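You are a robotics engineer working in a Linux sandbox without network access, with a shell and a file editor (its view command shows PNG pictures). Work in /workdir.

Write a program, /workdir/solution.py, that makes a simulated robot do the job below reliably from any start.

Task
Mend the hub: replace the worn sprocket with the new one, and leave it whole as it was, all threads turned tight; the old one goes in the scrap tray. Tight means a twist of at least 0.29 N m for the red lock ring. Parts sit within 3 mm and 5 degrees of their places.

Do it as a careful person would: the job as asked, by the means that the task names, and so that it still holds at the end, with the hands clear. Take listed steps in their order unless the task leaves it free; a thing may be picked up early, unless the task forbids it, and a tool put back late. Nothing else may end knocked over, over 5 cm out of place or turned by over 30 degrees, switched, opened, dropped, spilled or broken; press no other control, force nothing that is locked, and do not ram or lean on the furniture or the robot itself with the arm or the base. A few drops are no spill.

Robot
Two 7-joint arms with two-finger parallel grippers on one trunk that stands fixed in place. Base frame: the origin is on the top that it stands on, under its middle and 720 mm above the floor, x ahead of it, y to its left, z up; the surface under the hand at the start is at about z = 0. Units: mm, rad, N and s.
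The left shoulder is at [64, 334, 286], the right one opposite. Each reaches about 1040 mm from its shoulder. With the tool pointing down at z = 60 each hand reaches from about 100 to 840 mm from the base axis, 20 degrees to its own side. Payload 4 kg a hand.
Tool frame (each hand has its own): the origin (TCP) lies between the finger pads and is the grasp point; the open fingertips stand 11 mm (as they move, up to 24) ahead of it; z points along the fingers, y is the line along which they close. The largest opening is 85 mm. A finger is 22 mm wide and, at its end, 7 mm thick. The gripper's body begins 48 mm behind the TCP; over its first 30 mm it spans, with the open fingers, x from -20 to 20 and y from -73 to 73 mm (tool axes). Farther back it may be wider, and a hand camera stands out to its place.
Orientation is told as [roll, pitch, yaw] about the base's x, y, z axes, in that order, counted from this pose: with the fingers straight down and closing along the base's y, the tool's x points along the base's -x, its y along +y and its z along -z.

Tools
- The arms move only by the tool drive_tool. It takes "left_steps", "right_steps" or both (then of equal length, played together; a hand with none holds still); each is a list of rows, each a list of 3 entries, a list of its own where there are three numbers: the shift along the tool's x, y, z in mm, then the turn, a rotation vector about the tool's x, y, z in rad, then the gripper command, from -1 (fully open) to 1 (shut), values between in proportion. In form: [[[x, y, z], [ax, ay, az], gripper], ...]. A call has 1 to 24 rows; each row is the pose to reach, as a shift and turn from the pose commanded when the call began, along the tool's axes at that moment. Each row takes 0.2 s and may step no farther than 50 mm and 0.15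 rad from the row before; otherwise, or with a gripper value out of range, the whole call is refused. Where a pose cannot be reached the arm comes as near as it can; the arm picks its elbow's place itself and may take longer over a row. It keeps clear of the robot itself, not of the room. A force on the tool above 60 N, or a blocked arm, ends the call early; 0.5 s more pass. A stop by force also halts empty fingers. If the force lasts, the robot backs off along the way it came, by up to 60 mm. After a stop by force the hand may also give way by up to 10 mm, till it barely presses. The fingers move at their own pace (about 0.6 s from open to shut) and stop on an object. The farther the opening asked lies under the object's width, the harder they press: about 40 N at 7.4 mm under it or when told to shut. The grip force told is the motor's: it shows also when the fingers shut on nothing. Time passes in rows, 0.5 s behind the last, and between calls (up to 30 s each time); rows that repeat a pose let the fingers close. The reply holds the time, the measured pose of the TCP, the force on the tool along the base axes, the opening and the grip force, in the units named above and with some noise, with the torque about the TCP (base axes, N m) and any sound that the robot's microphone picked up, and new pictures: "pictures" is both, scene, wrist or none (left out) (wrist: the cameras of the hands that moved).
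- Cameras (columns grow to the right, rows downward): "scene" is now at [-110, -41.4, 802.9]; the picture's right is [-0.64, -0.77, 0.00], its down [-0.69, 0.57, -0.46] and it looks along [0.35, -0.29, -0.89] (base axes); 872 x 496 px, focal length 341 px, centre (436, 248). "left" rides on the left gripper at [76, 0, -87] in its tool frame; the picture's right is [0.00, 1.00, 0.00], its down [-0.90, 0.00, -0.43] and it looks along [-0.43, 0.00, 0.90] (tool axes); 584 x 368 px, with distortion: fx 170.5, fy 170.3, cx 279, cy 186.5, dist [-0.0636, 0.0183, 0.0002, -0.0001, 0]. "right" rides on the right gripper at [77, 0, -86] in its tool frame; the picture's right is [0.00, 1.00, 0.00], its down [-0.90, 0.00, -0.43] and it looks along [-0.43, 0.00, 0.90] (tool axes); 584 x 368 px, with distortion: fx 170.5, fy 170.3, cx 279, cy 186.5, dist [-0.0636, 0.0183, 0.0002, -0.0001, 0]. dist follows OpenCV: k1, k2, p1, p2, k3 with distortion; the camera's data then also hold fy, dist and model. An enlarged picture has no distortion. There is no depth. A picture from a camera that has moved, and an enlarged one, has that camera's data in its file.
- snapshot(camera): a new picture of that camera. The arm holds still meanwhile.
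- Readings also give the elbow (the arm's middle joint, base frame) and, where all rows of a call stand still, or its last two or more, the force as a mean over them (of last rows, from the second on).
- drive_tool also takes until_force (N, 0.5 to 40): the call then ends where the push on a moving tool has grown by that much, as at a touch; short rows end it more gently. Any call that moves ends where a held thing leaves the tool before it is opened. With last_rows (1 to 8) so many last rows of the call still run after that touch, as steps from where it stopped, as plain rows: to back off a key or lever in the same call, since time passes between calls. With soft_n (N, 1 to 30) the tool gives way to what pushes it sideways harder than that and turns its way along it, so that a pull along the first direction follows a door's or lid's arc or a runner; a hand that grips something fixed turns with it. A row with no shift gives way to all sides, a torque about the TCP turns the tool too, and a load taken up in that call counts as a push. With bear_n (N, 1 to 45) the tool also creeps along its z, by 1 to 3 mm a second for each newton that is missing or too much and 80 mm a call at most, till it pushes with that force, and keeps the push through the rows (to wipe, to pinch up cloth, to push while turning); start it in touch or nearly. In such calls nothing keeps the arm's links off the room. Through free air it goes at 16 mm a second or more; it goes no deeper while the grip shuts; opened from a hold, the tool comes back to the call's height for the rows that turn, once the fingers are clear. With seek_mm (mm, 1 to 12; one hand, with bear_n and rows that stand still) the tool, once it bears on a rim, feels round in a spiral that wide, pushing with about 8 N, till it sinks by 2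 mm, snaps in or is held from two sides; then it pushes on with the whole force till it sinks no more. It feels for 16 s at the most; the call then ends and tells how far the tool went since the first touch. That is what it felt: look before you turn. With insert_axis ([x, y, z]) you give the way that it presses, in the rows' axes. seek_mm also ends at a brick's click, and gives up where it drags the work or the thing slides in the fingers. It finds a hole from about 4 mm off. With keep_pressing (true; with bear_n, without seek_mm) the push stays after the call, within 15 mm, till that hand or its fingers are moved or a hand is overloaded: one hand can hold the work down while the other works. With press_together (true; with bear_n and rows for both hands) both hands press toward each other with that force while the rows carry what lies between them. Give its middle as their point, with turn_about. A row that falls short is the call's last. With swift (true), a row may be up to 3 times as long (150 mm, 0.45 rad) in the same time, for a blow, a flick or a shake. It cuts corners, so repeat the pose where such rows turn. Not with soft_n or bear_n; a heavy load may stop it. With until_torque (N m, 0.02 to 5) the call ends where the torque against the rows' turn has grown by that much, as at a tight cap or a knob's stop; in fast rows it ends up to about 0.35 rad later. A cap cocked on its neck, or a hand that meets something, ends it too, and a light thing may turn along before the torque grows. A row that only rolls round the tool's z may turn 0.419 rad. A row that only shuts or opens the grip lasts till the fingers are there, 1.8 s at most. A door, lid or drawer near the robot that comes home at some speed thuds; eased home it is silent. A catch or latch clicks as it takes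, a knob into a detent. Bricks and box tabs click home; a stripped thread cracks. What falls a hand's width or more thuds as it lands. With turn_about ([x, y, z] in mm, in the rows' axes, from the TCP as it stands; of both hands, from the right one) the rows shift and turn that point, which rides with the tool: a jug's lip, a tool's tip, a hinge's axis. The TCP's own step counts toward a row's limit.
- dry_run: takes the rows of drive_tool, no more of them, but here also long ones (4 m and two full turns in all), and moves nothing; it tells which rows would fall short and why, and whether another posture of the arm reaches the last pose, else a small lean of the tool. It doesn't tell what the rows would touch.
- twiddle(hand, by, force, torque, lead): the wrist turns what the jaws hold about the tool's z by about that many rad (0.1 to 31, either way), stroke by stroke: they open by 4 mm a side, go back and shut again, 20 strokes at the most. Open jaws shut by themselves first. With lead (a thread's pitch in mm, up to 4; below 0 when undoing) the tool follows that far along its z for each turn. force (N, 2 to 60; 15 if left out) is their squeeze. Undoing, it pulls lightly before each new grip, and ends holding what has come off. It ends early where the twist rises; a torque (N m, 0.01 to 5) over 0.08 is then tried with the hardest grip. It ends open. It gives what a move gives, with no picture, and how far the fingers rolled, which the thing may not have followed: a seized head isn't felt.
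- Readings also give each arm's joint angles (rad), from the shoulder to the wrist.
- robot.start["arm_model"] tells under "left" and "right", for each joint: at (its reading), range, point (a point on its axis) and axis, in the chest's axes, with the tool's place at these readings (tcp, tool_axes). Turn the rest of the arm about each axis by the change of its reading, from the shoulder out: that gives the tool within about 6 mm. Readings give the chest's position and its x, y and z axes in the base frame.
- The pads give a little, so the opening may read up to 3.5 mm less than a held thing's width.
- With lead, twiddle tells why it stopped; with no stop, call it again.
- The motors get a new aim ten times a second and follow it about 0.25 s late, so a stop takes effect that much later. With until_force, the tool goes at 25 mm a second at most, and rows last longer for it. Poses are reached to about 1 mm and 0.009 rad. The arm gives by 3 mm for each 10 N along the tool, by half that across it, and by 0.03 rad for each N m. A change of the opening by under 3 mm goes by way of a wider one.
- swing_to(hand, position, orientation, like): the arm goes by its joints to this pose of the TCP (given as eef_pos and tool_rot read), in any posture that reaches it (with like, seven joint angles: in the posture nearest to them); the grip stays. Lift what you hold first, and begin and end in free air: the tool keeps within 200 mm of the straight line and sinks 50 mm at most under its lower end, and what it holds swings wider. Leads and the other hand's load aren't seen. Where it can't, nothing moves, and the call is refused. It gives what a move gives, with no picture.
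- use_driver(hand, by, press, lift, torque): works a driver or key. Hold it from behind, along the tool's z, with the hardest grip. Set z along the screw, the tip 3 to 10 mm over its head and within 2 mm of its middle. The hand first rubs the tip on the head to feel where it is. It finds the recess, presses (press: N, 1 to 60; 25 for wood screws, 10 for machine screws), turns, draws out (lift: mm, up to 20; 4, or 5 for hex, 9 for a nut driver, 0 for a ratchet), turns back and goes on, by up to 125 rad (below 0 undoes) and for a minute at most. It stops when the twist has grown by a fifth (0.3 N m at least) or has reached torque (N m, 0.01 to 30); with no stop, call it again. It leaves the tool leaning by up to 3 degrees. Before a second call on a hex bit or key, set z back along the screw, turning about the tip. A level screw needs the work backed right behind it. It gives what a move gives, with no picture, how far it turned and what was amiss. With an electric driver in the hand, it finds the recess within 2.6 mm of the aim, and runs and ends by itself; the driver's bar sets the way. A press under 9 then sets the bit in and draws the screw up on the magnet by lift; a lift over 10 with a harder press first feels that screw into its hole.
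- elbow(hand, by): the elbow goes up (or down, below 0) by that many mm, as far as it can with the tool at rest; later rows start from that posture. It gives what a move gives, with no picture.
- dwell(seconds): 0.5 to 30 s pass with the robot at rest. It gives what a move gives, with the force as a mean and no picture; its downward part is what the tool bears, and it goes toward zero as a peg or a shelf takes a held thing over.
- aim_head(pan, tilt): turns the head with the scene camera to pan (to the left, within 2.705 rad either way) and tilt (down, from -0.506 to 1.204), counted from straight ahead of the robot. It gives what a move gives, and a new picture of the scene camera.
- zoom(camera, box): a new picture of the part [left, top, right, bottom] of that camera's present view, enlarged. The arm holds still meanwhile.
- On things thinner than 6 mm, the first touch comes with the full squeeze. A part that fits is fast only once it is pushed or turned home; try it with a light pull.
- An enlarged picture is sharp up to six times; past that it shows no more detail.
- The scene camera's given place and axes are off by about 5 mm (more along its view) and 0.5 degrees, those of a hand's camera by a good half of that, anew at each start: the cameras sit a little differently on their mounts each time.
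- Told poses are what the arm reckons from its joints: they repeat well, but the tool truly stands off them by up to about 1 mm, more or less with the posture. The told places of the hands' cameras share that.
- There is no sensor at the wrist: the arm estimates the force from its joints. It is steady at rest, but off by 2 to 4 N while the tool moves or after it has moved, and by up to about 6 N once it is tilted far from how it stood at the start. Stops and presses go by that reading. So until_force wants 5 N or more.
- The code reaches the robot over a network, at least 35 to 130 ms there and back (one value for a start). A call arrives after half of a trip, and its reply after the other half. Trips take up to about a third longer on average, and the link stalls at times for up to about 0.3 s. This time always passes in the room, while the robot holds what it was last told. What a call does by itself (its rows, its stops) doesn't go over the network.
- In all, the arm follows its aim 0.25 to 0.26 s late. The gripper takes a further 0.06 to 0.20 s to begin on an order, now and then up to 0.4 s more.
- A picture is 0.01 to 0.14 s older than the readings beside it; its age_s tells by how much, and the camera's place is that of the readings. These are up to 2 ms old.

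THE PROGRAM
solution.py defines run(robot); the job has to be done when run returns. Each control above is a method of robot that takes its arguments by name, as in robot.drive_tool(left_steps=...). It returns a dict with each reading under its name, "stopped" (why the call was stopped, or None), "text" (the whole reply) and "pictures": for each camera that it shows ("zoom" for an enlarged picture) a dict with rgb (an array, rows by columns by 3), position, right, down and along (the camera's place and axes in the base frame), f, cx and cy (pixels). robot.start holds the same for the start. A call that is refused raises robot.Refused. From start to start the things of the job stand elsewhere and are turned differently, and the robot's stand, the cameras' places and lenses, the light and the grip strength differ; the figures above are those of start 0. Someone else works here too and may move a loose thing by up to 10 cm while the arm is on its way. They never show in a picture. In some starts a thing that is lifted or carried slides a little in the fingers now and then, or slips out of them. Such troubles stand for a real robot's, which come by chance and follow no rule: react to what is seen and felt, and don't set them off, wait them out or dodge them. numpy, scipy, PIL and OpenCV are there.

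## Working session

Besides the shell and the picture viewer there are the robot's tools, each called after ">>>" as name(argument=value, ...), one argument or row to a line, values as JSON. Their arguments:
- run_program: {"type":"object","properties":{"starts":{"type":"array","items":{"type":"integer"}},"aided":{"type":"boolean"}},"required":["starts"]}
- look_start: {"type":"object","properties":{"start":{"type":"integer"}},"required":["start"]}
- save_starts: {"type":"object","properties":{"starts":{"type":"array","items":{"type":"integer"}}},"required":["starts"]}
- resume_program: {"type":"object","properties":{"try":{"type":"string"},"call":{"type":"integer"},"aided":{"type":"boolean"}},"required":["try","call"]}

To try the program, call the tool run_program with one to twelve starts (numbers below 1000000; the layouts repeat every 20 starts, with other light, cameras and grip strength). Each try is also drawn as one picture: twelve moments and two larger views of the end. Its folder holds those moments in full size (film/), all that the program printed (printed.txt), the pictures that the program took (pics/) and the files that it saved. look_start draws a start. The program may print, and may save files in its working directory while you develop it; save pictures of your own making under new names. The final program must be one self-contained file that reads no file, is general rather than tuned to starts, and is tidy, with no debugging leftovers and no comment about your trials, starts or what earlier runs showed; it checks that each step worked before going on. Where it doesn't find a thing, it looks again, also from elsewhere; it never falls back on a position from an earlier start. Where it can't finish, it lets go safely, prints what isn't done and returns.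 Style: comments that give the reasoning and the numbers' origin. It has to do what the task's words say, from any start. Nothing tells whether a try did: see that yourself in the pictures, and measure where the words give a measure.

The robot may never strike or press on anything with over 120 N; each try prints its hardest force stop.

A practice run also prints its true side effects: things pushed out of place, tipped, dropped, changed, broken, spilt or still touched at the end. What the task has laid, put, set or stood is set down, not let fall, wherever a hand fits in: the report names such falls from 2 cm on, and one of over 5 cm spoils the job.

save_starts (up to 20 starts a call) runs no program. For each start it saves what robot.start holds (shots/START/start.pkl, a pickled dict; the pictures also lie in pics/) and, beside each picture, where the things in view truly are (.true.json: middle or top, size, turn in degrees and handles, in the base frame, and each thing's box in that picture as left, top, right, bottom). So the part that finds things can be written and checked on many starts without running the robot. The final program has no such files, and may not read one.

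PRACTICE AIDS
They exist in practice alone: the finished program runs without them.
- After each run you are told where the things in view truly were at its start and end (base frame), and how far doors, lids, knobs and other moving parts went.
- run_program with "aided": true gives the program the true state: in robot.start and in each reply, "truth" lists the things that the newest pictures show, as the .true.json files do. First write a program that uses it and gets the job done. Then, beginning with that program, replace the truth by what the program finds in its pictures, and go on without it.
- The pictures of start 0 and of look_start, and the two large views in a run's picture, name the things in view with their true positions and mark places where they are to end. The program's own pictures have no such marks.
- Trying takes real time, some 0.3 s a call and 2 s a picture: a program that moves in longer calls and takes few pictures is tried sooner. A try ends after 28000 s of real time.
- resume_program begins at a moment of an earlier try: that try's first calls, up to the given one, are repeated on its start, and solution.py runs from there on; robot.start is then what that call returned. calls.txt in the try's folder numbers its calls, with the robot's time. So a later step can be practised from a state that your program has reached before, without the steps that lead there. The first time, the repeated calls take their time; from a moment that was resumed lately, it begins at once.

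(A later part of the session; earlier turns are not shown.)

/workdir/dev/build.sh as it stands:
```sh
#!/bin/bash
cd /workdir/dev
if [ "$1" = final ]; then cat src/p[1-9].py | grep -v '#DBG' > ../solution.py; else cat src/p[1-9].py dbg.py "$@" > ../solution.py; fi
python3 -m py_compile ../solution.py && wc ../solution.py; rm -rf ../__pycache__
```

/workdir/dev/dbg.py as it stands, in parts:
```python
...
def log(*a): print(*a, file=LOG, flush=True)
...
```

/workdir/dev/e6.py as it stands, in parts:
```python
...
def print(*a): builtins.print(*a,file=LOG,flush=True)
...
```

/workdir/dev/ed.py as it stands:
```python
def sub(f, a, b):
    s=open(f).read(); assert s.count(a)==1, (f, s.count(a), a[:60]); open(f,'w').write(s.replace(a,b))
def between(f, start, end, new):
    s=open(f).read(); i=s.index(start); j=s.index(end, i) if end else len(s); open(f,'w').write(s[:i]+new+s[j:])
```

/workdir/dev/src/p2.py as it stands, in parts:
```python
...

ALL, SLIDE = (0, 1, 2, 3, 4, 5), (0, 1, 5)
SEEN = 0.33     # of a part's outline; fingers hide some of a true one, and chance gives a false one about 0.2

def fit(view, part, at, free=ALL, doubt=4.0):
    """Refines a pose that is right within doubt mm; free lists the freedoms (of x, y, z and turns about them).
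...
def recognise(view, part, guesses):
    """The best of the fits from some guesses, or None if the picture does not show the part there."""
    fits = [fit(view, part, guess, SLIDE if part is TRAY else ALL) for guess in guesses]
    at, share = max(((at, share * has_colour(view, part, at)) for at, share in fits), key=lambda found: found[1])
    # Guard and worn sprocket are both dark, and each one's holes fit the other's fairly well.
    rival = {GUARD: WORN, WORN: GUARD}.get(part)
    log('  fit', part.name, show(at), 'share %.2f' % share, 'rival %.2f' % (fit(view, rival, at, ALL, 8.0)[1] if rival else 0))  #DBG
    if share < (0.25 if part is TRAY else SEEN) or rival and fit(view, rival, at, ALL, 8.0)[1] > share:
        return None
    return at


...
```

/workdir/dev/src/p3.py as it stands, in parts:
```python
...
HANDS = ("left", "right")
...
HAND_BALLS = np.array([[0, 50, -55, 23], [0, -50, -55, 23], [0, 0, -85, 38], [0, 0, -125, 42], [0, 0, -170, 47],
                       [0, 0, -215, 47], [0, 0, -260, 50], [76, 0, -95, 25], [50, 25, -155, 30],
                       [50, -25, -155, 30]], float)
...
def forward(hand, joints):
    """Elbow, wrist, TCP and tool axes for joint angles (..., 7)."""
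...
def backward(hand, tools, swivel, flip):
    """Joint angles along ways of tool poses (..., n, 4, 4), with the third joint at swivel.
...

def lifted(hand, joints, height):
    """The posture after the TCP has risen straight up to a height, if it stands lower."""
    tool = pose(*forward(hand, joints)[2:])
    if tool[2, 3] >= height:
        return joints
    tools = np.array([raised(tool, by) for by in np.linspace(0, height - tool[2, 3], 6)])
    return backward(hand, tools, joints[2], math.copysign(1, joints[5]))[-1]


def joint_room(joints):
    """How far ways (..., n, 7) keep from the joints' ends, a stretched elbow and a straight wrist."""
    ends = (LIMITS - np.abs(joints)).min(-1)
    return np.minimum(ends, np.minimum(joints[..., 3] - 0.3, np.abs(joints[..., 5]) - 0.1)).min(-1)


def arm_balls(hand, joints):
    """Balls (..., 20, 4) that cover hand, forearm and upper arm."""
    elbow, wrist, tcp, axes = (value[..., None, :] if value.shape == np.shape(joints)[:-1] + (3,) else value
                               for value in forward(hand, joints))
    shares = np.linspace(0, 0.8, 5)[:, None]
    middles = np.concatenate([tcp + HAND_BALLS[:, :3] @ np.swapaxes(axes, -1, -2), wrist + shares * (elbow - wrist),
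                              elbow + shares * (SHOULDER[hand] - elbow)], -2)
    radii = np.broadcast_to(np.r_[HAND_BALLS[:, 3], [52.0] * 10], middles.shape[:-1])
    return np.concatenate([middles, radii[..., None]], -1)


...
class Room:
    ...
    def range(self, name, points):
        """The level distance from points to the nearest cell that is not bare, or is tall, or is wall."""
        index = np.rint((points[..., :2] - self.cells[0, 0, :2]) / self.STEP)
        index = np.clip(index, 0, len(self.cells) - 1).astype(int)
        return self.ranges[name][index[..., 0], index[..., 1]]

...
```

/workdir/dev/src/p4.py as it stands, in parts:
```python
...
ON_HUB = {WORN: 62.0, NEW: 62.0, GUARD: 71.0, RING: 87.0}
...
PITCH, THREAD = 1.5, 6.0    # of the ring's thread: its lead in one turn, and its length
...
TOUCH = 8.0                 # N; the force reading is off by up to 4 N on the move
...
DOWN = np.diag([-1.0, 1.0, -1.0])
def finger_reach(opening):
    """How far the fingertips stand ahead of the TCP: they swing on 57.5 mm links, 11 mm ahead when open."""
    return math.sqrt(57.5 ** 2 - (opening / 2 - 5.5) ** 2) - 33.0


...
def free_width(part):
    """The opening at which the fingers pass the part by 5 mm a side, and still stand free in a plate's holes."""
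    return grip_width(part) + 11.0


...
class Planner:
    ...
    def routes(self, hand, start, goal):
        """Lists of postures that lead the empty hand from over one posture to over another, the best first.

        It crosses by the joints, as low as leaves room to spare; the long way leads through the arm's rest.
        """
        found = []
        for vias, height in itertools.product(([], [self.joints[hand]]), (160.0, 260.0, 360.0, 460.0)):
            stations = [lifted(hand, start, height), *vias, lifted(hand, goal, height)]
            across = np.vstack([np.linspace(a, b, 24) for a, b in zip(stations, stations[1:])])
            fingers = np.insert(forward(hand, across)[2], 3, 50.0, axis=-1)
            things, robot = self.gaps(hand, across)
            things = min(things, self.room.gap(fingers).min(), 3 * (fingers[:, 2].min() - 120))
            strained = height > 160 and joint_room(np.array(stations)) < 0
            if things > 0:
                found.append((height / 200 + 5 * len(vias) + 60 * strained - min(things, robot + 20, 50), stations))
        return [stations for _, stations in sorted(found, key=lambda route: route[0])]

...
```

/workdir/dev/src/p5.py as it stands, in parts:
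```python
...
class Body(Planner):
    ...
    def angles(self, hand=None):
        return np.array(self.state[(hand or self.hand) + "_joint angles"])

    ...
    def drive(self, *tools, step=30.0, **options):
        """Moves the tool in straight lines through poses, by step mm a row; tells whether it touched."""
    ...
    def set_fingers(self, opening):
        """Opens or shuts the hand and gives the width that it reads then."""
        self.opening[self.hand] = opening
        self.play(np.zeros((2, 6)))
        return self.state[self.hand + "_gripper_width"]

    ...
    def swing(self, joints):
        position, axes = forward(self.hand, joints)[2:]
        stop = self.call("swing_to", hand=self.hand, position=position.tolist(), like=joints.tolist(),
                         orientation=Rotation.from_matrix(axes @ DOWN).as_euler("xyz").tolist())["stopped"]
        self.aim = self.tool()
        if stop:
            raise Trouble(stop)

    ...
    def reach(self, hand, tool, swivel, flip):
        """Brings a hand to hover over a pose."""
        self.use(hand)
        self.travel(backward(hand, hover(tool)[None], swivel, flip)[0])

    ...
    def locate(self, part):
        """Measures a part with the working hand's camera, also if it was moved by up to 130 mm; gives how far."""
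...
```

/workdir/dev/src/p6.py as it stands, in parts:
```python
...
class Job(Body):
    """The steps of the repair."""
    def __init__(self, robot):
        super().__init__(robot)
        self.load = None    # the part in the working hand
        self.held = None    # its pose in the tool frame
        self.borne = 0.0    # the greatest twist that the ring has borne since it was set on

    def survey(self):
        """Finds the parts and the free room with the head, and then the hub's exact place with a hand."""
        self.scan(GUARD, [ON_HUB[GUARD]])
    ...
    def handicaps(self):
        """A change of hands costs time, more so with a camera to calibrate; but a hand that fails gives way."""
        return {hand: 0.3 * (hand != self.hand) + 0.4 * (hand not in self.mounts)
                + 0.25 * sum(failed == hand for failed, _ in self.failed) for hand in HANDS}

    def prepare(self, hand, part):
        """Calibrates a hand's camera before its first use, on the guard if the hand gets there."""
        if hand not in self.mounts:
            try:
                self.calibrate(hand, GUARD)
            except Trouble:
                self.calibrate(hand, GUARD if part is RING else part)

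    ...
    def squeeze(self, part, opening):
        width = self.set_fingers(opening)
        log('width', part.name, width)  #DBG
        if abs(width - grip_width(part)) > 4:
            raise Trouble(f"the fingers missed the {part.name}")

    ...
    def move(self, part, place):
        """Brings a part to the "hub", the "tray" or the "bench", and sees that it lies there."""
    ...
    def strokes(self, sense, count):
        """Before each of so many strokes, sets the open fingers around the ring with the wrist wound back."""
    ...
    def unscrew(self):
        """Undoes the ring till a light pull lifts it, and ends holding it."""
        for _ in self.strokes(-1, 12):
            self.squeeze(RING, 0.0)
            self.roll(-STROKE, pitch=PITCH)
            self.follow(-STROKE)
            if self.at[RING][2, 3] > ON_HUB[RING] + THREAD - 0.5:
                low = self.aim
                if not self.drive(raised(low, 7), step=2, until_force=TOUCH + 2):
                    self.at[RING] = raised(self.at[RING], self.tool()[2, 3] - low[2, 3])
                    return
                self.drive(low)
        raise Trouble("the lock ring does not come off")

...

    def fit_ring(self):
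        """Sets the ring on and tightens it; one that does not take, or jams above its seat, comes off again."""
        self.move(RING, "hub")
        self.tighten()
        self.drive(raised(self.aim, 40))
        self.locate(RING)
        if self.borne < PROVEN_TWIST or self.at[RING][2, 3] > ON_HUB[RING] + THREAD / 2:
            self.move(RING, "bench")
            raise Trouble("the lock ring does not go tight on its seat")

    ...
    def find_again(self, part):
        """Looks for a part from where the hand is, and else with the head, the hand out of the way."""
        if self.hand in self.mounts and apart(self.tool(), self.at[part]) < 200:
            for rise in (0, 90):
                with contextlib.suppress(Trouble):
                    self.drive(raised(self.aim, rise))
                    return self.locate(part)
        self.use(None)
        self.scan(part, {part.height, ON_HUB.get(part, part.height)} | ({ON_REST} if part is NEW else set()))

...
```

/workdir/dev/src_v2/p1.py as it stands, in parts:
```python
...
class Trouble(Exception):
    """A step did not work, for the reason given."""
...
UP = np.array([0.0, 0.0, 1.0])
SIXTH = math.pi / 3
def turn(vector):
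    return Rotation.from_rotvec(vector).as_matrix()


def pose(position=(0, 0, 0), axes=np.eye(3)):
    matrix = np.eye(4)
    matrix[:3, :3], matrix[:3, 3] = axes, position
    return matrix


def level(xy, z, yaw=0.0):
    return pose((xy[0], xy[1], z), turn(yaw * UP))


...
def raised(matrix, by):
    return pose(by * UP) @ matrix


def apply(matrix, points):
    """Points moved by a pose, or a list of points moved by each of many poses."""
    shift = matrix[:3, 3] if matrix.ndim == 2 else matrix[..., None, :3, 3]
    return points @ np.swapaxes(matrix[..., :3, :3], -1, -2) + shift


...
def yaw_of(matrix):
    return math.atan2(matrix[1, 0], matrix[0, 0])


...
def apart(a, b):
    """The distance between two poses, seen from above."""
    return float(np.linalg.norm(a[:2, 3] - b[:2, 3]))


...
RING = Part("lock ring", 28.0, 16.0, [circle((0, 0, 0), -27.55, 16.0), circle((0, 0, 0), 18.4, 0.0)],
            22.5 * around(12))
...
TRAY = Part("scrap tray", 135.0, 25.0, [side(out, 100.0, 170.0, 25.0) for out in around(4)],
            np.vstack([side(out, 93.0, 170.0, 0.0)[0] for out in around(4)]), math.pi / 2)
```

```bash
cd /workdir/dev && cp -r src src_v3 && cat > /tmp/e.py <<'EOF'
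from ed import *
sub('src/p2.py', "ALL, SLIDE = (0, 1, 2, 3, 4, 5), (0, 1, 5)\n", "ALL, SLIDE, SHIFT = (0, 1, 2, 3, 4, 5), (0, 1, 5), (0, 1, 2)\n")
sub('src/p2.py', """    fits = [fit(view, part, guess, SLIDE if part is TRAY else ALL) for guess in guesses]
""", """    fits = [fit(view, part, guess, SLIDE if part is TRAY else ALL) for guess in guesses]
    if part is RING:    # a circle looks much the same at two tilts, so it is also fitted from lying level
        levels = [fit(view, part, level(at[:2, 3], at[2, 3], yaw_of(at)), SHIFT)[0] for at, _ in fits]
        fits += [fit(view, part, at, ALL, 1.0) for at in levels]
""")
between('src/p3.py', 'def lifted(', 'def joint_room(', '')
sub('src/p3.py', 'def arm_balls(', '''def lifted(hand, joints, height):
    """The posture after the TCP has risen straight up to a height, or as far toward it as the joints allow."""
    tool = pose(*forward(hand, joints)[2:])
    if tool[2, 3] >= height:
        return joints
    tools = np.array([raised(tool, by) for by in np.linspace(0, height - tool[2, 3], 12)])
    postures = backward(hand, tools, joints[2], math.copysign(1, joints[5]))
    spare = joint_room(postures[:, None])
    return postures[spare >= min(spare[0], 0)][-1]


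def arm_balls(''')
sub('src/p4.py', """            strained = height > 160 and joint_room(np.array(stations)) < 0
            if things > 0:
                found.append((height / 200 + 5 * len(vias) + 60 * strained - min(things, robot + 20, 50), stations))
""", """            if things > 0:
                found.append((height / 200 + 5 * len(vias) - min(things, robot + 20, 50), stations))
""")
sub('src/p6.py', '''        """Looks for a part from where the hand is, and else with the head, the hand out of the way."""
        if self.hand in self.mounts and apart(self.tool(), self.at[part]) < 200:
''', '''        """Looks for a part from where the hand is; else, and after each third failure, with the head."""
        if self.hand in self.mounts and apart(self.tool(), self.at[part]) < 200 and len(self.failed) % 3:
''')
sub('src/p6.py', """        self.borne = 0.0    # the greatest twist that the ring has borne since it was set on
""", """        self.loose = False  # whether the ring has come off and not been screwed on since
        self.borne = 0.0    # the greatest twist that it has borne since then
""")
sub('src/p6.py', """                    self.at[RING] = raised(self.at[RING], self.tool()[2, 3] - low[2, 3])
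""", """                    self.at[RING], self.loose = raised(self.at[RING], self.tool()[2, 3] - low[2, 3]), True
""")
sub('src/p6.py', """        self.borne = 0.0
        for _ in self.strokes(1, 10):
            start = self.aim
""", """        self.borne = 0.0
        for _ in self.strokes(1, 10):
            start, self.loose = self.aim, False
""")
sub('src/p6.py', '''    def fit_ring(self):
        """Sets the ring on and tightens it; one that does not take, or jams above its seat, comes off again."""
        self.move(RING, "hub")
''', '''    def turn_over(self):
        """Turns the ring over on the bench in two quarter turns; between them it stands on its edge."""
        self.move(RING, "bench")
        lying, standing, free = RING.height / 2, RING.radius, RING.radius + 20
        # The hand swings about the ring's middle, and leans less to the side of its camera. It holds the ring
        # with the fingers' lower corners, so that they stay off the bench.
        swings = np.array([[pose(z * UP, turn([0, math.radians(lean), 0]) @ DOWN) @ pose((aside, 0, -17))
                            for z, lean in ((start, -50), (free, -50), (free, -5), (free, 40), (end, 40))]
                           for aside, start, end in ((6, lying, standing), (-6, standing, lying))])
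        ways = np.array([level(self.at[RING][:2, 3], 0, n * SIXTH / 2) @ np.vstack(swings) for n in range(12)])
        options = self.options(ways, self.handicaps())
        if not options:
            raise Trouble("no hand can turn the lock ring over")
        _, hand, n, swivel, flip = options[0]
        self.prepare(hand, RING)
        self.reach(hand, ways[n, 0], swivel, flip)
        self.set_fingers(free_width(RING))
        self.drive(ways[n, 1])
        if self.locate(RING) > 30:
            raise Trouble("the lock ring has been moved")
        for first, *aloft, last in level(self.at[RING][:2, 3], 0, n * SIXTH / 2) @ swings:
            # The open fingers stay beside the standing ring, so it cannot fall over while the hand swings back.
            self.drive(raised(first, 5), step=20)
            self.drive(first, step=2.5, until_force=TOUCH)
            self.squeeze(RING, 0.0)
            self.drive(*aloft, step=20)
            self.drive(raised(last, -2), step=2.5, until_force=TOUCH)
            self.set_fingers(free_width(RING))
        self.drive(raised(self.aim, 45), step=10)

    def fit_ring(self):
        """Sets the ring on and tightens it; one that does not take, or jams above its seat, comes off again."""
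        self.move(RING, "hub")
        # Right side up it rests on its thread. Upside down, as a slip may leave it, it sinks straight to its seat.
        if self.loose and self.at[RING][2, 3] < ON_HUB[RING] + THREAD / 2:
            self.turn_over()
            raise Trouble("the lock ring was upside down")
''')
EOF
PYTHONPATH=. python3 /tmp/e.py && cat > t24.py <<'EOF'
from t1 import *
for lean in (-50,40):
  for aside,z in ((6,8),(6,28),(-6,28),(-6,8)):
    T=pose(z*UP,turn([0,math.radians(lean),0])@DOWN)@pose((aside,0,-17))
    c=apply(T,np.array([[x,0,finger_reach(55)] for x in (-11,11)]))
    b=apply(T,HAND_BALLS[:,:3])[:,2]-HAND_BALLS[:,3]
    print(lean,aside,z,'corners z',c[:,2],'balls',b.round())
EOF
python3 t24.py
```

```text
-50 6 8 corners z [ 9.82 -7.03] balls [ 27.  27.  31.  53.  77. 106. 131.  -8.  46.  46.]
-50 6 28 corners z [29.82 12.97] balls [ 47.  47.  51.  73.  97. 126. 151.  12.  66.  66.]
-50 -6 28 corners z [39.01 22.16] balls [ 56.  56.  60.  82. 106. 135. 161.  21.  75.  75.]
-50 -6 8 corners z [19.01  2.16] balls [ 36.  36.  40.  62.  86. 115. 141.   1.  55.  55.]
40 6 8 corners z [ 2.39 16.53] balls [ 44.  44.  52.  79. 108. 143. 174. 122. 146. 146.]
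40 6 28 corners z [22.39 36.53] balls [ 64.  64.  72.  99. 128. 163. 194. 142. 166. 166.]
40 -6 28 corners z [14.68 28.82] balls [ 56.  56.  64.  91. 120. 155. 186. 134. 158. 158.]
40 -6 8 corners z [-5.32  8.82] balls [ 36.  36.  44.  71. 100. 135. 166. 114. 138. 138.]
```

```bash
cd /workdir/dev && cat > /tmp/e.py <<'EOF'
from ed import *
sub('src/p6.py', "((start, -50), (free, -50), (free, -5), (free, 40), (end, 40))", "((start, 50), (free, 50), (free, 5), (free, -40), (end, -40))")
EOF
PYTHONPATH=. python3 /tmp/e.py && sed -i 's/for lean in (-50,40)/for lean in (50,-40)/' t24.py && python3 t24.py && cat > flip.py <<'EOF'

LIMIT = 1100
_fit_ring = Job.fit_ring
def fit_ring(self):
    if not hasattr(self, 'flipped'):
        self.flipped = True
        log('FLIP'); self.turn_over(); self.locate(RING); log('FLIPPED')
    return _fit_ring(self)
Job.fit_ring = fit_ring
EOF
./build.sh flip.py
```

```text
50 6 8 corners z [ 2.16 19.01] balls [ 36.  36.  40.  62.  86. 115. 141. 118. 131. 131.]
50 6 28 corners z [22.16 39.01] balls [ 56.  56.  60.  82. 106. 135. 161. 138. 151. 151.]
50 -6 28 corners z [12.97 29.82] balls [ 47.  47.  51.  73.  97. 126. 151. 129. 142. 142.]
50 -6 8 corners z [-7.03  9.82] balls [ 27.  27.  31.  53.  77. 106. 131. 109. 122. 122.]
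-40 6 8 corners z [ 8.82 -5.32] balls [ 36.  36.  44.  71. 100. 135. 166.  16.  74.  74.]
-40 6 28 corners z [28.82 14.68] balls [ 56.  56.  64.  91. 120. 155. 186.  36.  94.  94.]
-40 -6 28 corners z [36.53 22.39] balls [ 64.  64.  72.  99. 128. 163. 194.  44. 101. 101.]
-40 -6 8 corners z [16.53  2.39] balls [ 44.  44.  52.  79. 108. 143. 174.  24.  81.  81.]
 1363  9541 73042 ../solution.py
```

>>> run_program(
  starts=[21,22,23,24,25,26,27,30,31,35,36,38],
)

```text
start 21: the program ran to its end; ended at 606 s after 346 calls; force stops 0; side effects: none; picture: runs/026_start21/film.png
truly, at the start (base frame, mm): new sprocket middle [789.0, 250.0, 21.0], turned -158.0 degrees; black chain guard middle [600.0, 140.0, 67.0], turned 180.0 degrees; red lock ring middle [600.0, 140.0, 79.0], turned 180.0 degrees; worn sprocket middle [600.0, 140.0, 60.0], turned 180.0 degrees; scrap tray top [370.0, 110.0, 4.0], turned 180.0 degrees; leaflet middle [564.0, -268.0, 133.0], turned -169.0 degrees; scrap tray middle [370.0, 110.0, 13.0], turned 180.0 degrees
truly, at the end (base frame, mm): new sprocket middle [600.0, 140.0, 60.0], turned 180.0 degrees; black chain guard middle [600.0, 140.0, 67.0], turned -179.0 degrees; red lock ring middle [600.0, 140.0, 79.0], turned 147.0 degrees; worn sprocket middle [369.0, 108.0, 6.0], turned 160.0 degrees; scrap tray top [370.0, 110.0, 4.0], turned 180.0 degrees
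trouble at 460 s: the lock ring was upside down
The hub is mended; its lock ring bore a twist of 0.76 N m.
time 606

start 22: the program ran to its end; ended at 717 s after 401 calls; force stops 0; side effects: none; picture: runs/026_start22/film.png
truly, at the start (base frame, mm): new sprocket middle [190.0, 85.0, 21.0], turned -77.0 degrees; black chain guard middle [210.0, -150.0, 67.0], turned -90.0 degrees; red lock ring middle [210.0, -150.0, 79.0], turned -90.0 degrees; worn sprocket middle [210.0, -150.0, 60.0], turned -90.0 degrees; scrap tray top [240.0, -380.0, 4.0], turned -90.0 degrees; leaflet middle [598.0, -260.0, 133.0], turned -74.0 degrees; scrap tray middle [240.0, -380.0, 13.0], turned -90.0 degrees
truly, at the end (base frame, mm): new sprocket middle [210.0, -150.0, 60.0], turned -90.0 degrees; black chain guard middle [210.0, -150.0, 67.0], turned -89.0 degrees; red lock ring middle [210.0, -150.0, 79.0], turned -151.0 degrees; worn sprocket middle [243.0, -378.0, 6.0], turned -20.0 degrees; scrap tray top [240.0, -380.0, 4.0], turned -90.0 degrees
trouble at 150 s: stopped in row 9 (left hand): the held thing left the tool; the commanded pose is now the measured one
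trouble at 279 s: the chain guard has been moved
trouble at 547 s: the lock ring was upside down
trouble at 573 s: stopped in row 11 (left hand): the held thing left the tool; the commanded pose is now the measured one
The hub is mended; its lock ring bore a twist of 0.71 N m.
time 717

start 23: the program ran to its end; ended at 755 s after 437 calls; force stops 0; side effects: none; picture: runs/026_start23/film.png
truly, at the start (base frame, mm): new sprocket middle [341.0, 149.0, 21.0], turned -63.0 degrees; black chain guard middle [210.0, 50.0, 67.0], turned -90.0 degrees; red lock ring middle [210.0, 50.0, 79.0], turned -90.0 degrees; worn sprocket middle [210.0, 50.0, 60.0], turned -90.0 degrees; scrap tray top [240.0, -180.0, 4.0], turned -90.0 degrees; sprocket rest middle [341.0, 149.0, 10.0], turned -63.0 degrees; leaflet middle [616.0, -10.0, 133.0], turned -77.0 degrees; scrap tray middle [240.0, -180.0, 13.0], turned -90.0 degrees
truly, at the end (base frame, mm): new sprocket middle [210.0, 50.0, 60.0], turned -30.0 degrees; black chain guard middle [210.0, 50.0, 67.0], turned -89.0 degrees; red lock ring middle [210.0, 50.0, 79.0], turned 31.0 degrees; worn sprocket middle [238.0, -177.0, 6.0], turned -140.0 degrees; scrap tray top [240.0, -180.0, 4.0], turned -90.0 degrees
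trouble at 163 s: stopped in row 9 (right hand): the held thing left the tool; the commanded pose is now the measured one
trouble at 267 s: stopped in row 10 (right hand): the held thing left the tool; the commanded pose is now the measured one
trouble at 380 s: stopped in row 20 (right hand): the held thing left the tool; the commanded pose is now the measured one
trouble at 395 s: the lock ring is not in sight
trouble at 426 s: the lock ring does not lie right at the hub
trouble at 607 s: the lock ring was upside down
The hub is mended; its lock ring bore a twist of 0.66 N m.
time 755

start 24: the program ran to its end; ended at 792 s after 404 calls; force stops 0; side effects: none; picture: runs/026_start24/film.png
truly, at the start (base frame, mm): new sprocket middle [347.0, 142.0, 21.0], turned -93.0 degrees; black chain guard middle [260.0, 0.0, 67.0], turned -90.0 degrees; red lock ring middle [260.0, 0.0, 79.0], turned -90.0 degrees; worn sprocket middle [260.0, 0.0, 60.0], turned -90.0 degrees; scrap tray top [290.0, -230.0, 4.0], turned -90.0 degrees; leaflet middle [552.0, 122.0, 133.0], turned -93.0 degrees; sprocket rest middle [347.0, 142.0, 10.0], turned -93.0 degrees; scrap tray middle [290.0, -230.0, 13.0], turned -90.0 degrees
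truly, at the end (base frame, mm): new sprocket middle [260.0, 0.0, 60.0], turned -90.0 degrees; black chain guard middle [260.0, 0.0, 67.0], turned -89.0 degrees; red lock ring middle [260.0, 0.0, 79.0], turned -86.0 degrees; worn sprocket middle [288.0, -228.0, 6.0], turned -140.0 degrees; scrap tray top [290.0, -230.0, 4.0], turned -90.0 degrees
trouble at 556 s: the lock ring was upside down
trouble at 570 s: the lock ring has been moved
trouble at 594 s: stopped in row 9 (left hand): the held thing left the tool; the commanded pose is now the measured one
The hub is mended; its lock ring bore a twist of 0.72 N m.
time 792

start 25: the program ran to its end; ended at 661 s after 362 calls; force stops 0; side effects: none; picture: runs/026_start25/film.png
truly, at the start (base frame, mm): new sprocket middle [374.0, 547.0, 21.0], turned -156.0 degrees; black chain guard middle [290.0, 347.0, 67.0], turned -135.0 degrees; red lock ring middle [290.0, 347.0, 79.0], turned -135.0 degrees; worn sprocket middle [290.0, 347.0, 60.0], turned -135.0 degrees; scrap tray top [148.0, 163.0, 4.0], turned -135.0 degrees; sprocket rest middle [374.0, 547.0, 10.0], turned -156.0 degrees; leaflet middle [539.0, 255.0, 133.0], turned -134.0 degrees; scrap tray middle [148.0, 163.0, 13.0], turned -135.0 degrees
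truly, at the end (base frame, mm): new sprocket middle [290.0, 347.0, 60.0], turned 165.0 degrees; black chain guard middle [290.0, 347.0, 67.0], turned -135.0 degrees; red lock ring middle [290.0, 347.0, 79.0], turned -171.0 degrees; worn sprocket middle [150.0, 160.0, 6.0], turned -100.0 degrees; scrap tray top [148.0, 163.0, 4.0], turned -135.0 degrees
trouble at 532 s: the lock ring was upside down
The hub is mended; its lock ring bore a twist of 0.65 N m.
time 661

start 26: the program ran to its end; ended at 600 s after 352 calls; force stops 0; side effects: none; picture: runs/026_start26/film.png
truly, at the start (base frame, mm): new sprocket middle [842.0, 30.0, 21.0], turned 164.0 degrees; black chain guard middle [600.0, 140.0, 67.0], turned 180.0 degrees; red lock ring middle [600.0, 140.0, 79.0], turned 180.0 degrees; worn sprocket middle [600.0, 140.0, 60.0], turned 180.0 degrees; scrap tray top [370.0, 110.0, 4.0], turned 180.0 degrees; leaflet middle [680.0, -265.0, 133.0], turned -169.0 degrees; scrap tray middle [370.0, 110.0, 13.0], turned 180.0 degrees
truly, at the end (base frame, mm): new sprocket middle [600.0, 140.0, 60.0], turned -180.0 degrees; black chain guard middle [600.0, 140.0, 67.0], turned -180.0 degrees; red lock ring middle [600.0, 140.0, 79.0], turned 144.0 degrees; worn sprocket middle [368.0, 106.0, 6.0], turned 161.0 degrees; scrap tray top [370.0, 110.0, 4.0], turned 180.0 degrees
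trouble at 446 s: the lock ring was upside down
The hub is mended; its lock ring bore a twist of 0.76 N m.
time 600

start 27: the program ran to its end; ended at 687 s after 409 calls; force stops 0; side effects: none; picture: runs/026_start27/film.png
truly, at the start (base frame, mm): new sprocket middle [729.0, 106.0, 21.0], turned 160.0 degrees; black chain guard middle [500.0, 90.0, 67.0], turned 180.0 degrees; red lock ring middle [500.0, 90.0, 79.0], turned 180.0 degrees; worn sprocket middle [500.0, 90.0, 60.0], turned 180.0 degrees; scrap tray top [270.0, 60.0, 4.0], turned 180.0 degrees; leaflet middle [548.0, -189.0, 133.0], turned -169.0 degrees; scrap tray middle [270.0, 60.0, 13.0], turned 180.0 degrees
truly, at the end (base frame, mm): new sprocket middle [500.0, 89.0, 60.0], turned 120.0 degrees; black chain guard middle [500.0, 90.0, 67.0], turned -179.0 degrees; red lock ring middle [500.0, 90.0, 79.0], turned -99.0 degrees; worn sprocket middle [272.0, 57.0, 6.0], turned -180.0 degrees; scrap tray top [270.0, 60.0, 4.0], turned 180.0 degrees
trouble at 162 s: stopped in row 9 (left hand): the held thing left the tool; the commanded pose is now the measured one
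trouble at 328 s: the lock ring does not lie right at the hub
trouble at 543 s: the lock ring was upside down
The hub is mended; its lock ring bore a twist of 0.75 N m.
time 687

start 30: the program ran to its end; ended at 705 s after 373 calls; force stops 0; side effects: none; picture: runs/026_start30/film.png
truly, at the start (base frame, mm): new sprocket middle [801.0, 177.0, 21.0], turned 148.0 degrees; black chain guard middle [550.0, 140.0, 67.0], turned -180.0 degrees; red lock ring middle [550.0, 140.0, 79.0], turned -180.0 degrees; worn sprocket middle [550.0, 140.0, 60.0], turned -180.0 degrees; scrap tray top [320.0, 110.0, 4.0], turned -180.0 degrees; scrap tray middle [320.0, 110.0, 13.0], turned -180.0 degrees; leaflet middle [677.0, -246.0, 133.0], turned 161.0 degrees
truly, at the end (base frame, mm): new sprocket middle [550.0, 140.0, 60.0], turned 180.0 degrees; black chain guard middle [550.0, 140.0, 67.0], turned -179.0 degrees; red lock ring middle [550.0, 140.0, 79.0], turned 146.0 degrees; worn sprocket middle [324.0, 110.0, 6.0], turned 120.0 degrees; scrap tray top [320.0, 110.0, 4.0], turned 180.0 degrees
trouble at 185 s: stopped in row 9 (left hand): the held thing left the tool; the commanded pose is now the measured one
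trouble at 540 s: the lock ring was upside down
The hub is mended; its lock ring bore a twist of 0.75 N m.
time 705

start 31: the program ran to its end; ended at 679 s after 351 calls; force stops 0; side effects: none; picture: runs/026_start31/film.png
truly, at the start (base frame, mm): new sprocket middle [773.0, 43.0, 21.0], turned -151.0 degrees; black chain guard middle [600.0, 90.0, 67.0], turned -180.0 degrees; red lock ring middle [600.0, 90.0, 79.0], turned -180.0 degrees; worn sprocket middle [600.0, 90.0, 60.0], turned -180.0 degrees; scrap tray top [370.0, 60.0, 4.0], turned -180.0 degrees; leaflet middle [556.0, -303.0, 133.0], turned -172.0 degrees; scrap tray middle [370.0, 60.0, 13.0], turned -180.0 degrees
truly, at the end (base frame, mm): new sprocket middle [600.0, 90.0, 60.0], turned -120.0 degrees; black chain guard middle [600.0, 90.0, 67.0], turned -179.0 degrees; red lock ring middle [600.0, 90.0, 79.0], turned 147.0 degrees; worn sprocket middle [368.0, 57.0, 6.0], turned 140.0 degrees; scrap tray top [370.0, 60.0, 4.0], turned -180.0 degrees
trouble at 518 s: the lock ring was upside down
The hub is mended; its lock ring bore a twist of 0.74 N m.
time 679

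start 35: the program ran to its end; ended at 430 s after 248 calls; force stops 0; side effects: none; picture: runs/026_start35/film.png
truly, at the start (base frame, mm): new sprocket middle [332.0, 159.0, 21.0], turned -77.0 degrees; black chain guard middle [260.0, -100.0, 67.0], turned -90.0 degrees; red lock ring middle [260.0, -100.0, 79.0], turned -90.0 degrees; worn sprocket middle [260.0, -100.0, 60.0], turned -90.0 degrees; scrap tray top [290.0, -330.0, 4.0], turned -90.0 degrees; leaflet middle [599.0, -163.0, 133.0], turned -85.0 degrees; scrap tray middle [290.0, -330.0, 13.0], turned -90.0 degrees; sprocket rest middle [332.0, 159.0, 10.0], turned -77.0 degrees
truly, at the end (base frame, mm): new sprocket middle [260.0, -100.0, 60.0], turned -90.0 degrees; black chain guard middle [260.0, -100.0, 67.0], turned -90.0 degrees; red lock ring middle [260.0, -100.0, 79.0], turned -122.0 degrees; worn sprocket middle [288.0, -327.0, 6.0], turned -100.0 degrees; scrap tray top [290.0, -330.0, 4.0], turned -90.0 degrees
trouble at 281 s: the left hand has no clear way
The hub is mended; its lock ring bore a twist of 0.69 N m.
time 430

start 36: the program ran to its end; ended at 661 s after 363 calls; force stops 0; side effects: none; picture: runs/026_start36/film.png
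truly, at the start (base frame, mm): new sprocket middle [802.0, -28.0, 21.0], turned 164.0 degrees; black chain guard middle [600.0, 90.0, 67.0], turned 180.0 degrees; red lock ring middle [600.0, 90.0, 79.0], turned 180.0 degrees; worn sprocket middle [600.0, 90.0, 60.0], turned 180.0 degrees; scrap tray top [370.0, 60.0, 4.0], turned 180.0 degrees; leaflet middle [704.0, -285.0, 133.0], turned 173.0 degrees; scrap tray middle [370.0, 60.0, 13.0], turned 180.0 degrees
truly, at the end (base frame, mm): new sprocket middle [600.0, 90.0, 60.0], turned -180.0 degrees; black chain guard middle [600.0, 90.0, 67.0], turned -180.0 degrees; red lock ring middle [600.0, 90.0, 79.0], turned 175.0 degrees; worn sprocket middle [368.0, 57.0, 6.0], turned 160.0 degrees; scrap tray top [370.0, 60.0, 4.0], turned 180.0 degrees
trouble at 505 s: the lock ring was upside down
The hub is mended; its lock ring bore a twist of 0.80 N m.
time 661

start 38: the program ran to its end; ended at 331 s after 206 calls; force stops 0; side effects: none; picture: runs/026_start38/film.png
truly, at the start (base frame, mm): new sprocket middle [147.0, 125.0, 21.0], turned -103.0 degrees; black chain guard middle [210.0, -50.0, 67.0], turned -90.0 degrees; red lock ring middle [210.0, -50.0, 79.0], turned -90.0 degrees; worn sprocket middle [210.0, -50.0, 60.0], turned -90.0 degrees; scrap tray top [240.0, -280.0, 4.0], turned -90.0 degrees; leaflet middle [546.0, -120.0, 133.0], turned -104.0 degrees; scrap tray middle [240.0, -280.0, 13.0], turned -90.0 degrees
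truly, at the end (base frame, mm): new sprocket middle [210.0, -50.0, 60.0], turned -30.0 degrees; black chain guard middle [210.0, -50.0, 67.0], turned -90.0 degrees; red lock ring middle [47.0, -123.0, 27.0], turned -120.0 degrees; worn sprocket middle [238.0, -278.0, 6.0], turned -160.0 degrees; scrap tray top [240.0, -280.0, 4.0], turned -90.0 degrees; scrap tray middle [240.0, -280.0, 13.0], turned -90.0 degrees; sprocket rest middle [147.0, 125.0, 10.0], turned -104.0 degrees
trouble at 175 s: stopped in row 9 (left hand): the held thing left the tool; the commanded pose is now the measured one
trouble at 313 s: the arm falls short of a pose
trouble at 322 s: the left hand has no clear way
Stopped: the left hand has no clear way. Not done: screw the lock ring on tight.
time 331
```

```bash
cd /workdir/runs/026_start38;  awk '/^FLIP/{c++} c>=1' log.txt | cut -c1-230 | grep -v "zoom\|  fit " | head -50; echo =====; cd ../026_start35; grep -B4 -A12 "^FLIP" log.txt | cut -c1-230 | head -40; grep -h -A3 "REFUSED" ../02[456]*/log.txt | cut -c1-260 | head -30
```

```text
FLIP
travel [  48.85 -146.15  160.  ] 2 [ 1.47  1.04  0.5   1.1  -0.84  1.91  2.71]
   #170 289.9 drive 1 l [234.3, -36.9, 160.0] [0.004, 0.524, 0.525] F [0.7, -0.2, -2.1] Tz -0.26 w 83.2 0.0   
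   #171 293.3 swing 0 l [48.7, -146.0, 160.4] [0.003, 0.873, -0.524] F [-0.6, -0.8, -1.0] Tz -0.46 w 83.2 0.0 [ 1.46  1.02  0.46  1.11 -0.81  1.9   2.7 ]  
   #172 294.1 drive 1 l [49.5, -145.8, 159.8] [0.004, 0.872, -0.52] F [-1.3, 0.3, -0.7] Tz -0.51 w 83.2 0.0   
   #173 295.3 drive 2 l [49.3, -145.9, 159.9] [0.004, 0.872, -0.522] F [-1.2, 0.9, -1.3] Tz -0.44 w 66.5 0.0   
   #174 296.7 drive 4 l [48.6, -146.3, 62.9] [0.002, 0.876, -0.522] F [-1.8, -0.1, -0.6] Tz -0.47 w 66.5 0.1   
measure left lock ring [  40.4 -140.6   16. ] yaw -100.1 tilt [0. 0.] 
   #176 297.8 drive 2 l [48.3, -146.1, 28.1] [0.002, 0.874, -0.522] F [-0.1, -0.6, -0.5] Tz -0.19 w 66.5 0.1   
   #177 298.8 drive 2 l [48.4, -145.7, 23.3] [0.004, 0.874, -0.522] F [0.9, -0.7, -0.5] Tz -0.19 w 66.5 0.1   
   #178 300.9 drive 2 l [48.5, -145.7, 23.2] [0.004, 0.873, -0.522] F [0.3, -1.2, -0.3] Tz -0.27 w 56.0 29.3   
width lock ring 56.0
   #179 308.5 drive 24 l [31.1, -135.5, 60.9] [-0.004, -0.363, -0.522] F [0.4, -2.3, -0.5] Tz 0.1 w 56.0 28.7 [ 1.69  0.69 -0.24  1.9   0.88  0.68  1.05]  
   #180 313.1 drive 6 l [28.0, -134.5, 57.6] [0.002, -0.588, -0.52] F [-1.5, -1.7, 0.0] Tz 0.24 w 56.0 28.0   
TROUBLE the arm falls short of a pose
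   #181 314.3 drive 2 l [28.1, -134.5, 57.6] [0.002, -0.588, -0.52] F [-1.6, -1.6, 0.2] Tz 0.2 w 80.0 0.1   
   #182 317.2 drive 11 l [28.4, -133.6, 111.5] [0.002, -0.588, -0.52] F [-1.2, -0.9, -0.3] Tz 0.13 w 80.0 0.0 [ 1.28  1.14 -1.34  1.9   1.53  1.73  0.56]  
   #183 318.1 drive 1 l [28.4, -133.5, 111.4] [0.002, -0.588, -0.52] F [-0.8, -1.2, 0.0] Tz 0.15 w 80.0 0.0   
   #185 snapshot left
measure left lock ring [  52.  -127.6   31.6] yaw 0.2 tilt [-11.7  -3.4] 
take lock ring left [  50.1 -128.2   40.4] yaw -69.6 tilt [11.7  3.4] -1.0 1
travel [  50.13 -128.17  432.73] 2 [ 1.14  0.76 -1.    1.62  0.8   1.34 -1.14]
   #188 320.0 drive 9 l [28.4, -133.5, 111.4] [0.002, -0.588, -0.52] F [-1.1, -1.1, 0.0] Tz 0.15 w 80.0 0.0 [ 1.28  1.14 -1.34  1.9   1.53  1.73  0.56]  
TRAVEL FAILED
travel [  50.13 -128.17  160.  ] 2 [ 1.14  0.76 -1.    1.62  0.8   1.34 -1.14]
   #189 320.8 drive 2 l [28.4, -133.5, 111.4] [0.002, -0.588, -0.52] F [-0.9, -1.0, 0.0] Tz 0.11 w 80.0 0.0   
TRAVEL FAILED
travel [  50.13 -128.17  432.73] 3 [ 1.14  0.76 -1.    1.62  0.8   1.34 -1.14]
   #190 321.6 drive 9 l [28.4, -133.5, 111.4] [0.002, -0.588, -0.52] F [-0.6, -0.9, -0.1] Tz 0.1 w 80.0 0.0 [ 1.28  1.14 -1.34  1.9   1.53  1.73  0.56]  
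TRAVEL FAILED
TROUBLE the left hand has no clear way
   #191 322.5 drive 2 l [28.4, -133.5, 111.4] [0.002, -0.588, -0.52] F [-0.7, -0.8, -0.3] Tz 0.06 w 80.0 0.1   
   #192 323.3 drive 5 l [28.4, -133.5, 111.4] [0.002, -0.588, -0.52] F [-0.7, -0.7, 0.0] Tz 0.11 w 80.0 0.0   
   #193 324.1 drive 1 l [28.4, -133.5, 111.4] [0.002, -0.588, -0.52] F [-0.5, -0.6, 0.1] Tz 0.12 w 80.0 0.0   
   #195 snapshot left
   #200 326.3 drive 4 l [28.4, -133.5, 111.4] [0.002, -0.588, -0.52] F [0.0, -0.5, 0.6] Tz 0.11 w 80.0 0.0   
travel [270.77 172.93 480.78] 2 [ 0.34 -0.1  -0.25  1.39 -0.03  1.84  2.54]
   #201 327.1 drive 9 l [28.4, -133.5, 111.4] [0.002, -0.588, -0.52] F [-0.2, -0.4, 0.4] Tz 0.11 w 80.0 0.1 [ 1.28  1.14 -1.34  1.9   1.53  1.73  0.56]  
TRAVEL FAILED
travel [270.77 172.93 480.78] 2 [ 0.34 -0.1  -0.25  1.39 -0.03  1.84  2.54]
   #202 327.9 drive 2 l [28.4, -133.5, 111.4] [0.002, -0.588, -0.52] F [-0.4, -0.7, 0.6] Tz 0.15 w 80.0 0.1   
TRAVEL FAILED
travel [270.77 172.93 480.78] 3 [ 0.34 -0.1  -0.25  1.39 -0.03  1.84  2.54]
   #203 328.7 drive 9 l [28.4, -133.5, 111.4] [0.002, -0.588, -0.52] F [-0.1, -0.7, 0.1] Tz 0.12 w 80.0 0.1 [ 1.28  1.14 -1.34  1.9   1.53  1.73  0.56]  
TRAVEL FAILED
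travel [270.77 172.93 480.78] 2 [ 0.34 -0.1  -0.25  1.39 -0.03  1.84  2.54]
   #204 329.5 drive 9 l [28.4, -133.5, 111.4] [0.002, -0.588, -0.52] F [-0.3, -0.5, 0.0] Tz 0.13 w 80.0 0.0 [ 1.28  1.14 -1.34  1.9   1.53  1.73  0.56]  
TRAVEL FAILED
travel [270.77 172.93 480.78] 2 [ 0.34 -0.1  -0.25  1.39 -0.03  1.84  2.54]
   #205 330.3 drive 2 l [28.4, -133.5, 111.4] [0.002, -0.588, -0.52] F [-0.5, -0.6, -0.2] Tz 0.13 w 80.0 0.2   
=====
   #154 zoom left
  fit chain guard [260.4 -98.7  71.5] yaw 29.6 tilt [0.  0.1] share 0.79 rival 0.54
measure left chain guard [260.4 -98.7  71. ] yaw 29.6 tilt [0. 0.] 
STEP screw the lock ring on tight
FLIP
travel [  57.7  -140.45  460.  ] 3 [ 2.45  0.68  0.5   1.97  0.92  0.74 -2.28]
   #155 256.8 drive 4 l [284.8, -114.0, 287.6] [0.012, 0.53, -0.524] F [-1.2, -2.6, 0.5] Tz -0.22 w 83.2 0.0   
   #156 260.0 swing 0 l [278.2, 182.5, 479.6] [0.0, 0.0, 0.002] F [0.3, -2.0, 1.0] Tz 0.02 w 83.2 0.0 [ 0.3  -0.09 -0.25  1.39 -0.02  1.84  2.59]  
   #157 266.7 swing 0 l [270.7, 32.3, 438.4] [-0.335, -0.163, 1.43] F [0.4, -1.0, 1.7] Tz -0.04 w 83.2 0.1 [1.33 0.08 0.08 1.43 0.36 1.63 0.51]  
REFUSED swing_to it found no way there; nothing moved
TRAVEL FAILED
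travel [  57.7  -140.45  460.  ] 3 [ 2.45  0.68  0.5   1.97  0.92  0.74 -2.28]
   #158 267.5 drive 1 l [270.6, 32.3, 460.5] [-0.335, -0.16, 1.428] F [0.9, -1.6, -0.1] Tz -0.12 w 83.2 0.0   
   #159 274.2 swing 0 l [278.8, 183.1, 479.6] [0.002, -0.002, 0.004] F [0.2, -1.8, 1.0] Tz 0.01 w 83.2 0.0 [ 0.28 -0.09 -0.26  1.39 -0.02  1.84  2.59]  
   #160 280.9 swing 0 l [270.8, 31.1, 438.5] [-0.332, -0.163, 1.43] F [0.8, 0.0, 0.9] Tz -0.04 w 83.2 0.1 [1.32 0.08 0.07 1.42 0.36 1.63 0.51]  
REFUSED swing_to it found no way there; nothing moved
TRAVEL FAILED
REFUSED swing_to it found no way there; nothing moved
TRAVEL FAILED
travel [314.4  152.57 160.  ] 3 [ 1.37  0.64  0.    1.59  0.66  0.93 -1.83]
   #132 205.2 swing 0 r [291.9, -201.6, 480.2] [0.002, 0.0, -0.004] F [-0.3, 0.8, -0.4] Tz -0.07 w 79.5 0.0 [-0.1  -0.09 -0.51  1.37 -0.05  1.84  2.71]  
--
REFUSED swing_to it found no way there; nothing moved
TRAVEL FAILED
travel [270.97 327.8  360.  ] 3 [ 0.91  0.96 -1.    1.36  1.36  1.09 -1.38]
   #102 198.9 swing 0 r [380.2, 337.1, 814.4] [-1.737, -0.274, 2.564] F [2.7, -6.0, -1.1] Tz 0.71 w 85.2 0.1 [ 1.2   0.34 -0.08  0.97 -1.83 -0.33  0.08]  
--
REFUSED swing_to it found no way there; nothing moved
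TRAVEL FAILED
TROUBLE the left hand has no clear way
   #152 269.9 drive 2 l [742.6, -119.1, 663.0] [1.545, 0.368, -1.672] F [1.7, 2.6, 0.0] Tz -0.31 w 79.6 0.0   
--
REFUSED swing_to it found no way there; nothing moved
TRAVEL FAILED
travel [312.29 278.79 476.7 ] 2 [ 1.91 -0.44  0.96  1.42  0.38  1.96  2.29]
REFUSED swing_to it found no way there; nothing moved
TRAVEL FAILED
travel [312.29 278.79 476.7 ] 2 [ 1.91 -0.44  0.96  1.42  0.38  1.96  2.29]
REFUSED swing_to it found no way there; nothing moved
TRAVEL FAILED
travel [312.29 278.79 476.7 ] 2 [ 1.91 -0.44  0.96  1.42  0.38  1.96  2.29]
REFUSED swing_to it found no way there; nothing moved
TRAVEL FAILED
travel [312.29 278.79 476.7 ] 2 [ 1.91 -0.44  0.96  1.42  0.38  1.96  2.29]
REFUSED swing_to it found no way there; nothing moved
TRAVEL FAILED
travel [312.29 278.79 476.7 ] 2 [ 1.91 -0.44  0.96  1.42  0.38  1.96  2.29]
```

```bash
cd /workdir/runs; tail -32 026_start38/calls.txt | cut -c1-110 | head -16; echo; tail -22 025_start31/calls.txt | cut -c1-200; tail -32 025_start31/log.txt | cut -c1-200; cat ../dev/x2.py | head -30
```

```text
175 296.8 s zoom
176 297.8 s drive_tool
177 298.8 s drive_tool
178 300.9 s drive_tool
179 308.5 s drive_tool
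180 313.1 s drive_tool
181 314.3 s drive_tool
182 317.2 s drive_tool
183 318.1 s drive_tool
184 318.1 s zoom
185 318.3 s snapshot
186 318.9 s zoom
187 319.1 s zoom
188 320.0 s drive_tool
189 320.8 s drive_tool
190 321.6 s drive_tool

132 245.3 s zoom
133 245.5 s snapshot
134 251.1 s zoom
135 252.1 s drive_tool
136 252.9 s drive_tool
137 253.7 s drive_tool
138 254.7 s drive_tool
139 255.8 s drive_tool
140 256.6 s drive_tool
141 256.7 s zoom
142 257.7 s drive_tool
143 258.5 s drive_tool
144 259.4 s drive_tool
145 260.4 s drive_tool
146 261.2 s drive_tool
147 262.0 s drive_tool
148 262.1 s zoom
149 263.3 s drive_tool
150 264.2 s drive_tool
151 268.8 s swing_to
152 269.9 s drive_tool
153 270.7 s drive_tool
take worn sprocket right [461.5  66.   47.8] yaw 33.3 tilt [13.4 17. ] -1.0 1
travel [312.29 278.79 476.7 ] 2 [ 1.91 -0.44  0.96  1.42  0.38  1.96  2.29]
   #149 263.3 drive 7 l [538.5, 73.0, 161.7] [-0.007, 0.555, -0.347] F [-1.3, -0.4, -1.0] Tz -0.12 w 79.6 0.1   
TRAVEL FAILED
travel [312.29 278.79 476.7 ] 3 [ 1.91 -0.44  0.96  1.42  0.38  1.96  2.29]
   #150 264.2 drive 7 l [537.9, 72.6, 163.1] [-0.007, 0.548, -0.348] F [-1.1, 0.2, -0.9] Tz -0.02 w 79.6 0.0   
TRAVEL FAILED
travel [312.29 278.79 476.7 ] 2 [ 1.91 -0.44  0.96  1.42  0.38  1.96  2.29]
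   #151 268.8 swing 0 l [742.5, -119.4, 663.0] [1.543, 0.368, -1.672] F [2.3, 3.0, -0.1] Tz -0.37 w 79.6 0.1 [ 0.88  0.64  0.1   0.77 -1.84 -0.74  0.63]  
REFUSED swing_to it found no way there; nothing moved
TRAVEL FAILED
TROUBLE the left hand has no clear way
   #152 269.9 drive 2 l [742.6, -119.1, 663.0] [1.545, 0.368, -1.672] F [1.7, 2.6, 0.0] Tz -0.31 w 79.6 0.0   
   #153 270.7 drive 1 l [742.6, -119.2, 662.9] [1.545, 0.368, -1.672] F [2.0, 2.7, 0.0] Tz -0.32 w 79.6 0.2   
travel [312.29 278.79 476.7 ] 2 [ 1.91 -0.44  0.96  1.42  0.38  1.96  2.29]
REFUSED swing_to it found no way there; nothing moved
TRAVEL FAILED
travel [312.29 278.79 476.7 ] 2 [ 1.91 -0.44  0.96  1.42  0.38  1.96  2.29]
REFUSED swing_to it found no way there; nothing moved
TRAVEL FAILED
travel [312.29 278.79 476.7 ] 2 [ 1.91 -0.44  0.96  1.42  0.38  1.96  2.29]
REFUSED swing_to it found no way there; nothing moved
TRAVEL FAILED
travel [312.29 278.79 476.7 ] 2 [ 1.91 -0.44  0.96  1.42  0.38  1.96  2.29]
REFUSED swing_to it found no way there; nothing moved
TRAVEL FAILED
travel [312.29 278.79 476.7 ] 2 [ 1.91 -0.44  0.96  1.42  0.38  1.96  2.29]
REFUSED swing_to it found no way there; nothing moved
TRAVEL FAILED
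travel [312.29 278.79 476.7 ] 2 [ 1.91 -0.44  0.96  1.42  0.38  1.96  2.29]
REFUSED swing_to it found no way there; nothing moved
TRAVEL FAILED
import numpy as np
def run(robot):
    s = robot.start
    hand = min(('left', 'right'), key=lambda h: s[h + '_eef_pos'][2])
    def go(angle, grip, **k):
        return robot.drive_tool(**{hand + '_steps': [[[0, 0, 0], [0, 0, angle], grip]]}, **k)
    def yaw():
        r = robot.snapshot(camera=hand)
        return [t['yaw'] for t in r.get('truth', []) if 'ring' in t['name']]
    g = 1 - 2 * 66 / 85
    off = np.mean([go(-0.01, g)[hand + '_wrist_torque'][2] for _ in range(8)])
    print(hand, s[hand + '_eef_pos'], 'offset %.2f' % off, yaw())
    go(0, 1); go(0, 1); print('shut', yaw())
    out = []
    for k in range(30):
        r = go(-0.015, 1); out.append(round(r[hand + '_wrist_torque'][2] - off, 2))
        if k % 6 == 5: print(out, yaw()); out = []
```

```bash
cd /workdir/dev && cat > x3.py <<'EOF'

def run(robot):
    b = Job.__new__(Job); b.robot = robot; b.state = dict(robot.start); b.hand = 'left'; b.opening = dict.fromkeys(HANDS, 80.0); b.aim = b.tool()
    print(b.angles(), b.tool()[:3, 3])
    if b.tool()[2, 3] < 200:
        rest = np.array([0.34, -0.1, -0.25, 1.39, -0.03, 1.84, 2.54])
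        for name, goal in (('lift160', lifted('left', b.angles(), 160)), ('lift260', lifted('left', b.angles(), 260)), ('tenth', b.angles() + 0.15 * (rest - b.angles()))):
            try: b.swing(goal); print(name, 'ok', b.angles(), b.tool()[:3, 3], b.state['time']); break
            except Trouble as t: print(name, t)
    else:
        rest = np.array([1.91, -0.44, 0.96, 1.42, 0.38, 1.96, 2.29])
    for step in (1.5, 0.75, 0.4):
        a = b.angles()
        try:
            for joints in np.linspace(a, rest, math.ceil(np.abs(rest - a)[:6].max() / step + 1e-6) + 1)[1:]:
                b.swing(joints); print(step, joints, b.angles(), b.tool()[:3, 3], b.state['time'])
            break
        except Trouble as t: print(step, joints, forward('left', joints)[2], t)
EOF
./build.sh x3.py
```

```text
 1372  9641 73873 ../solution.py
```

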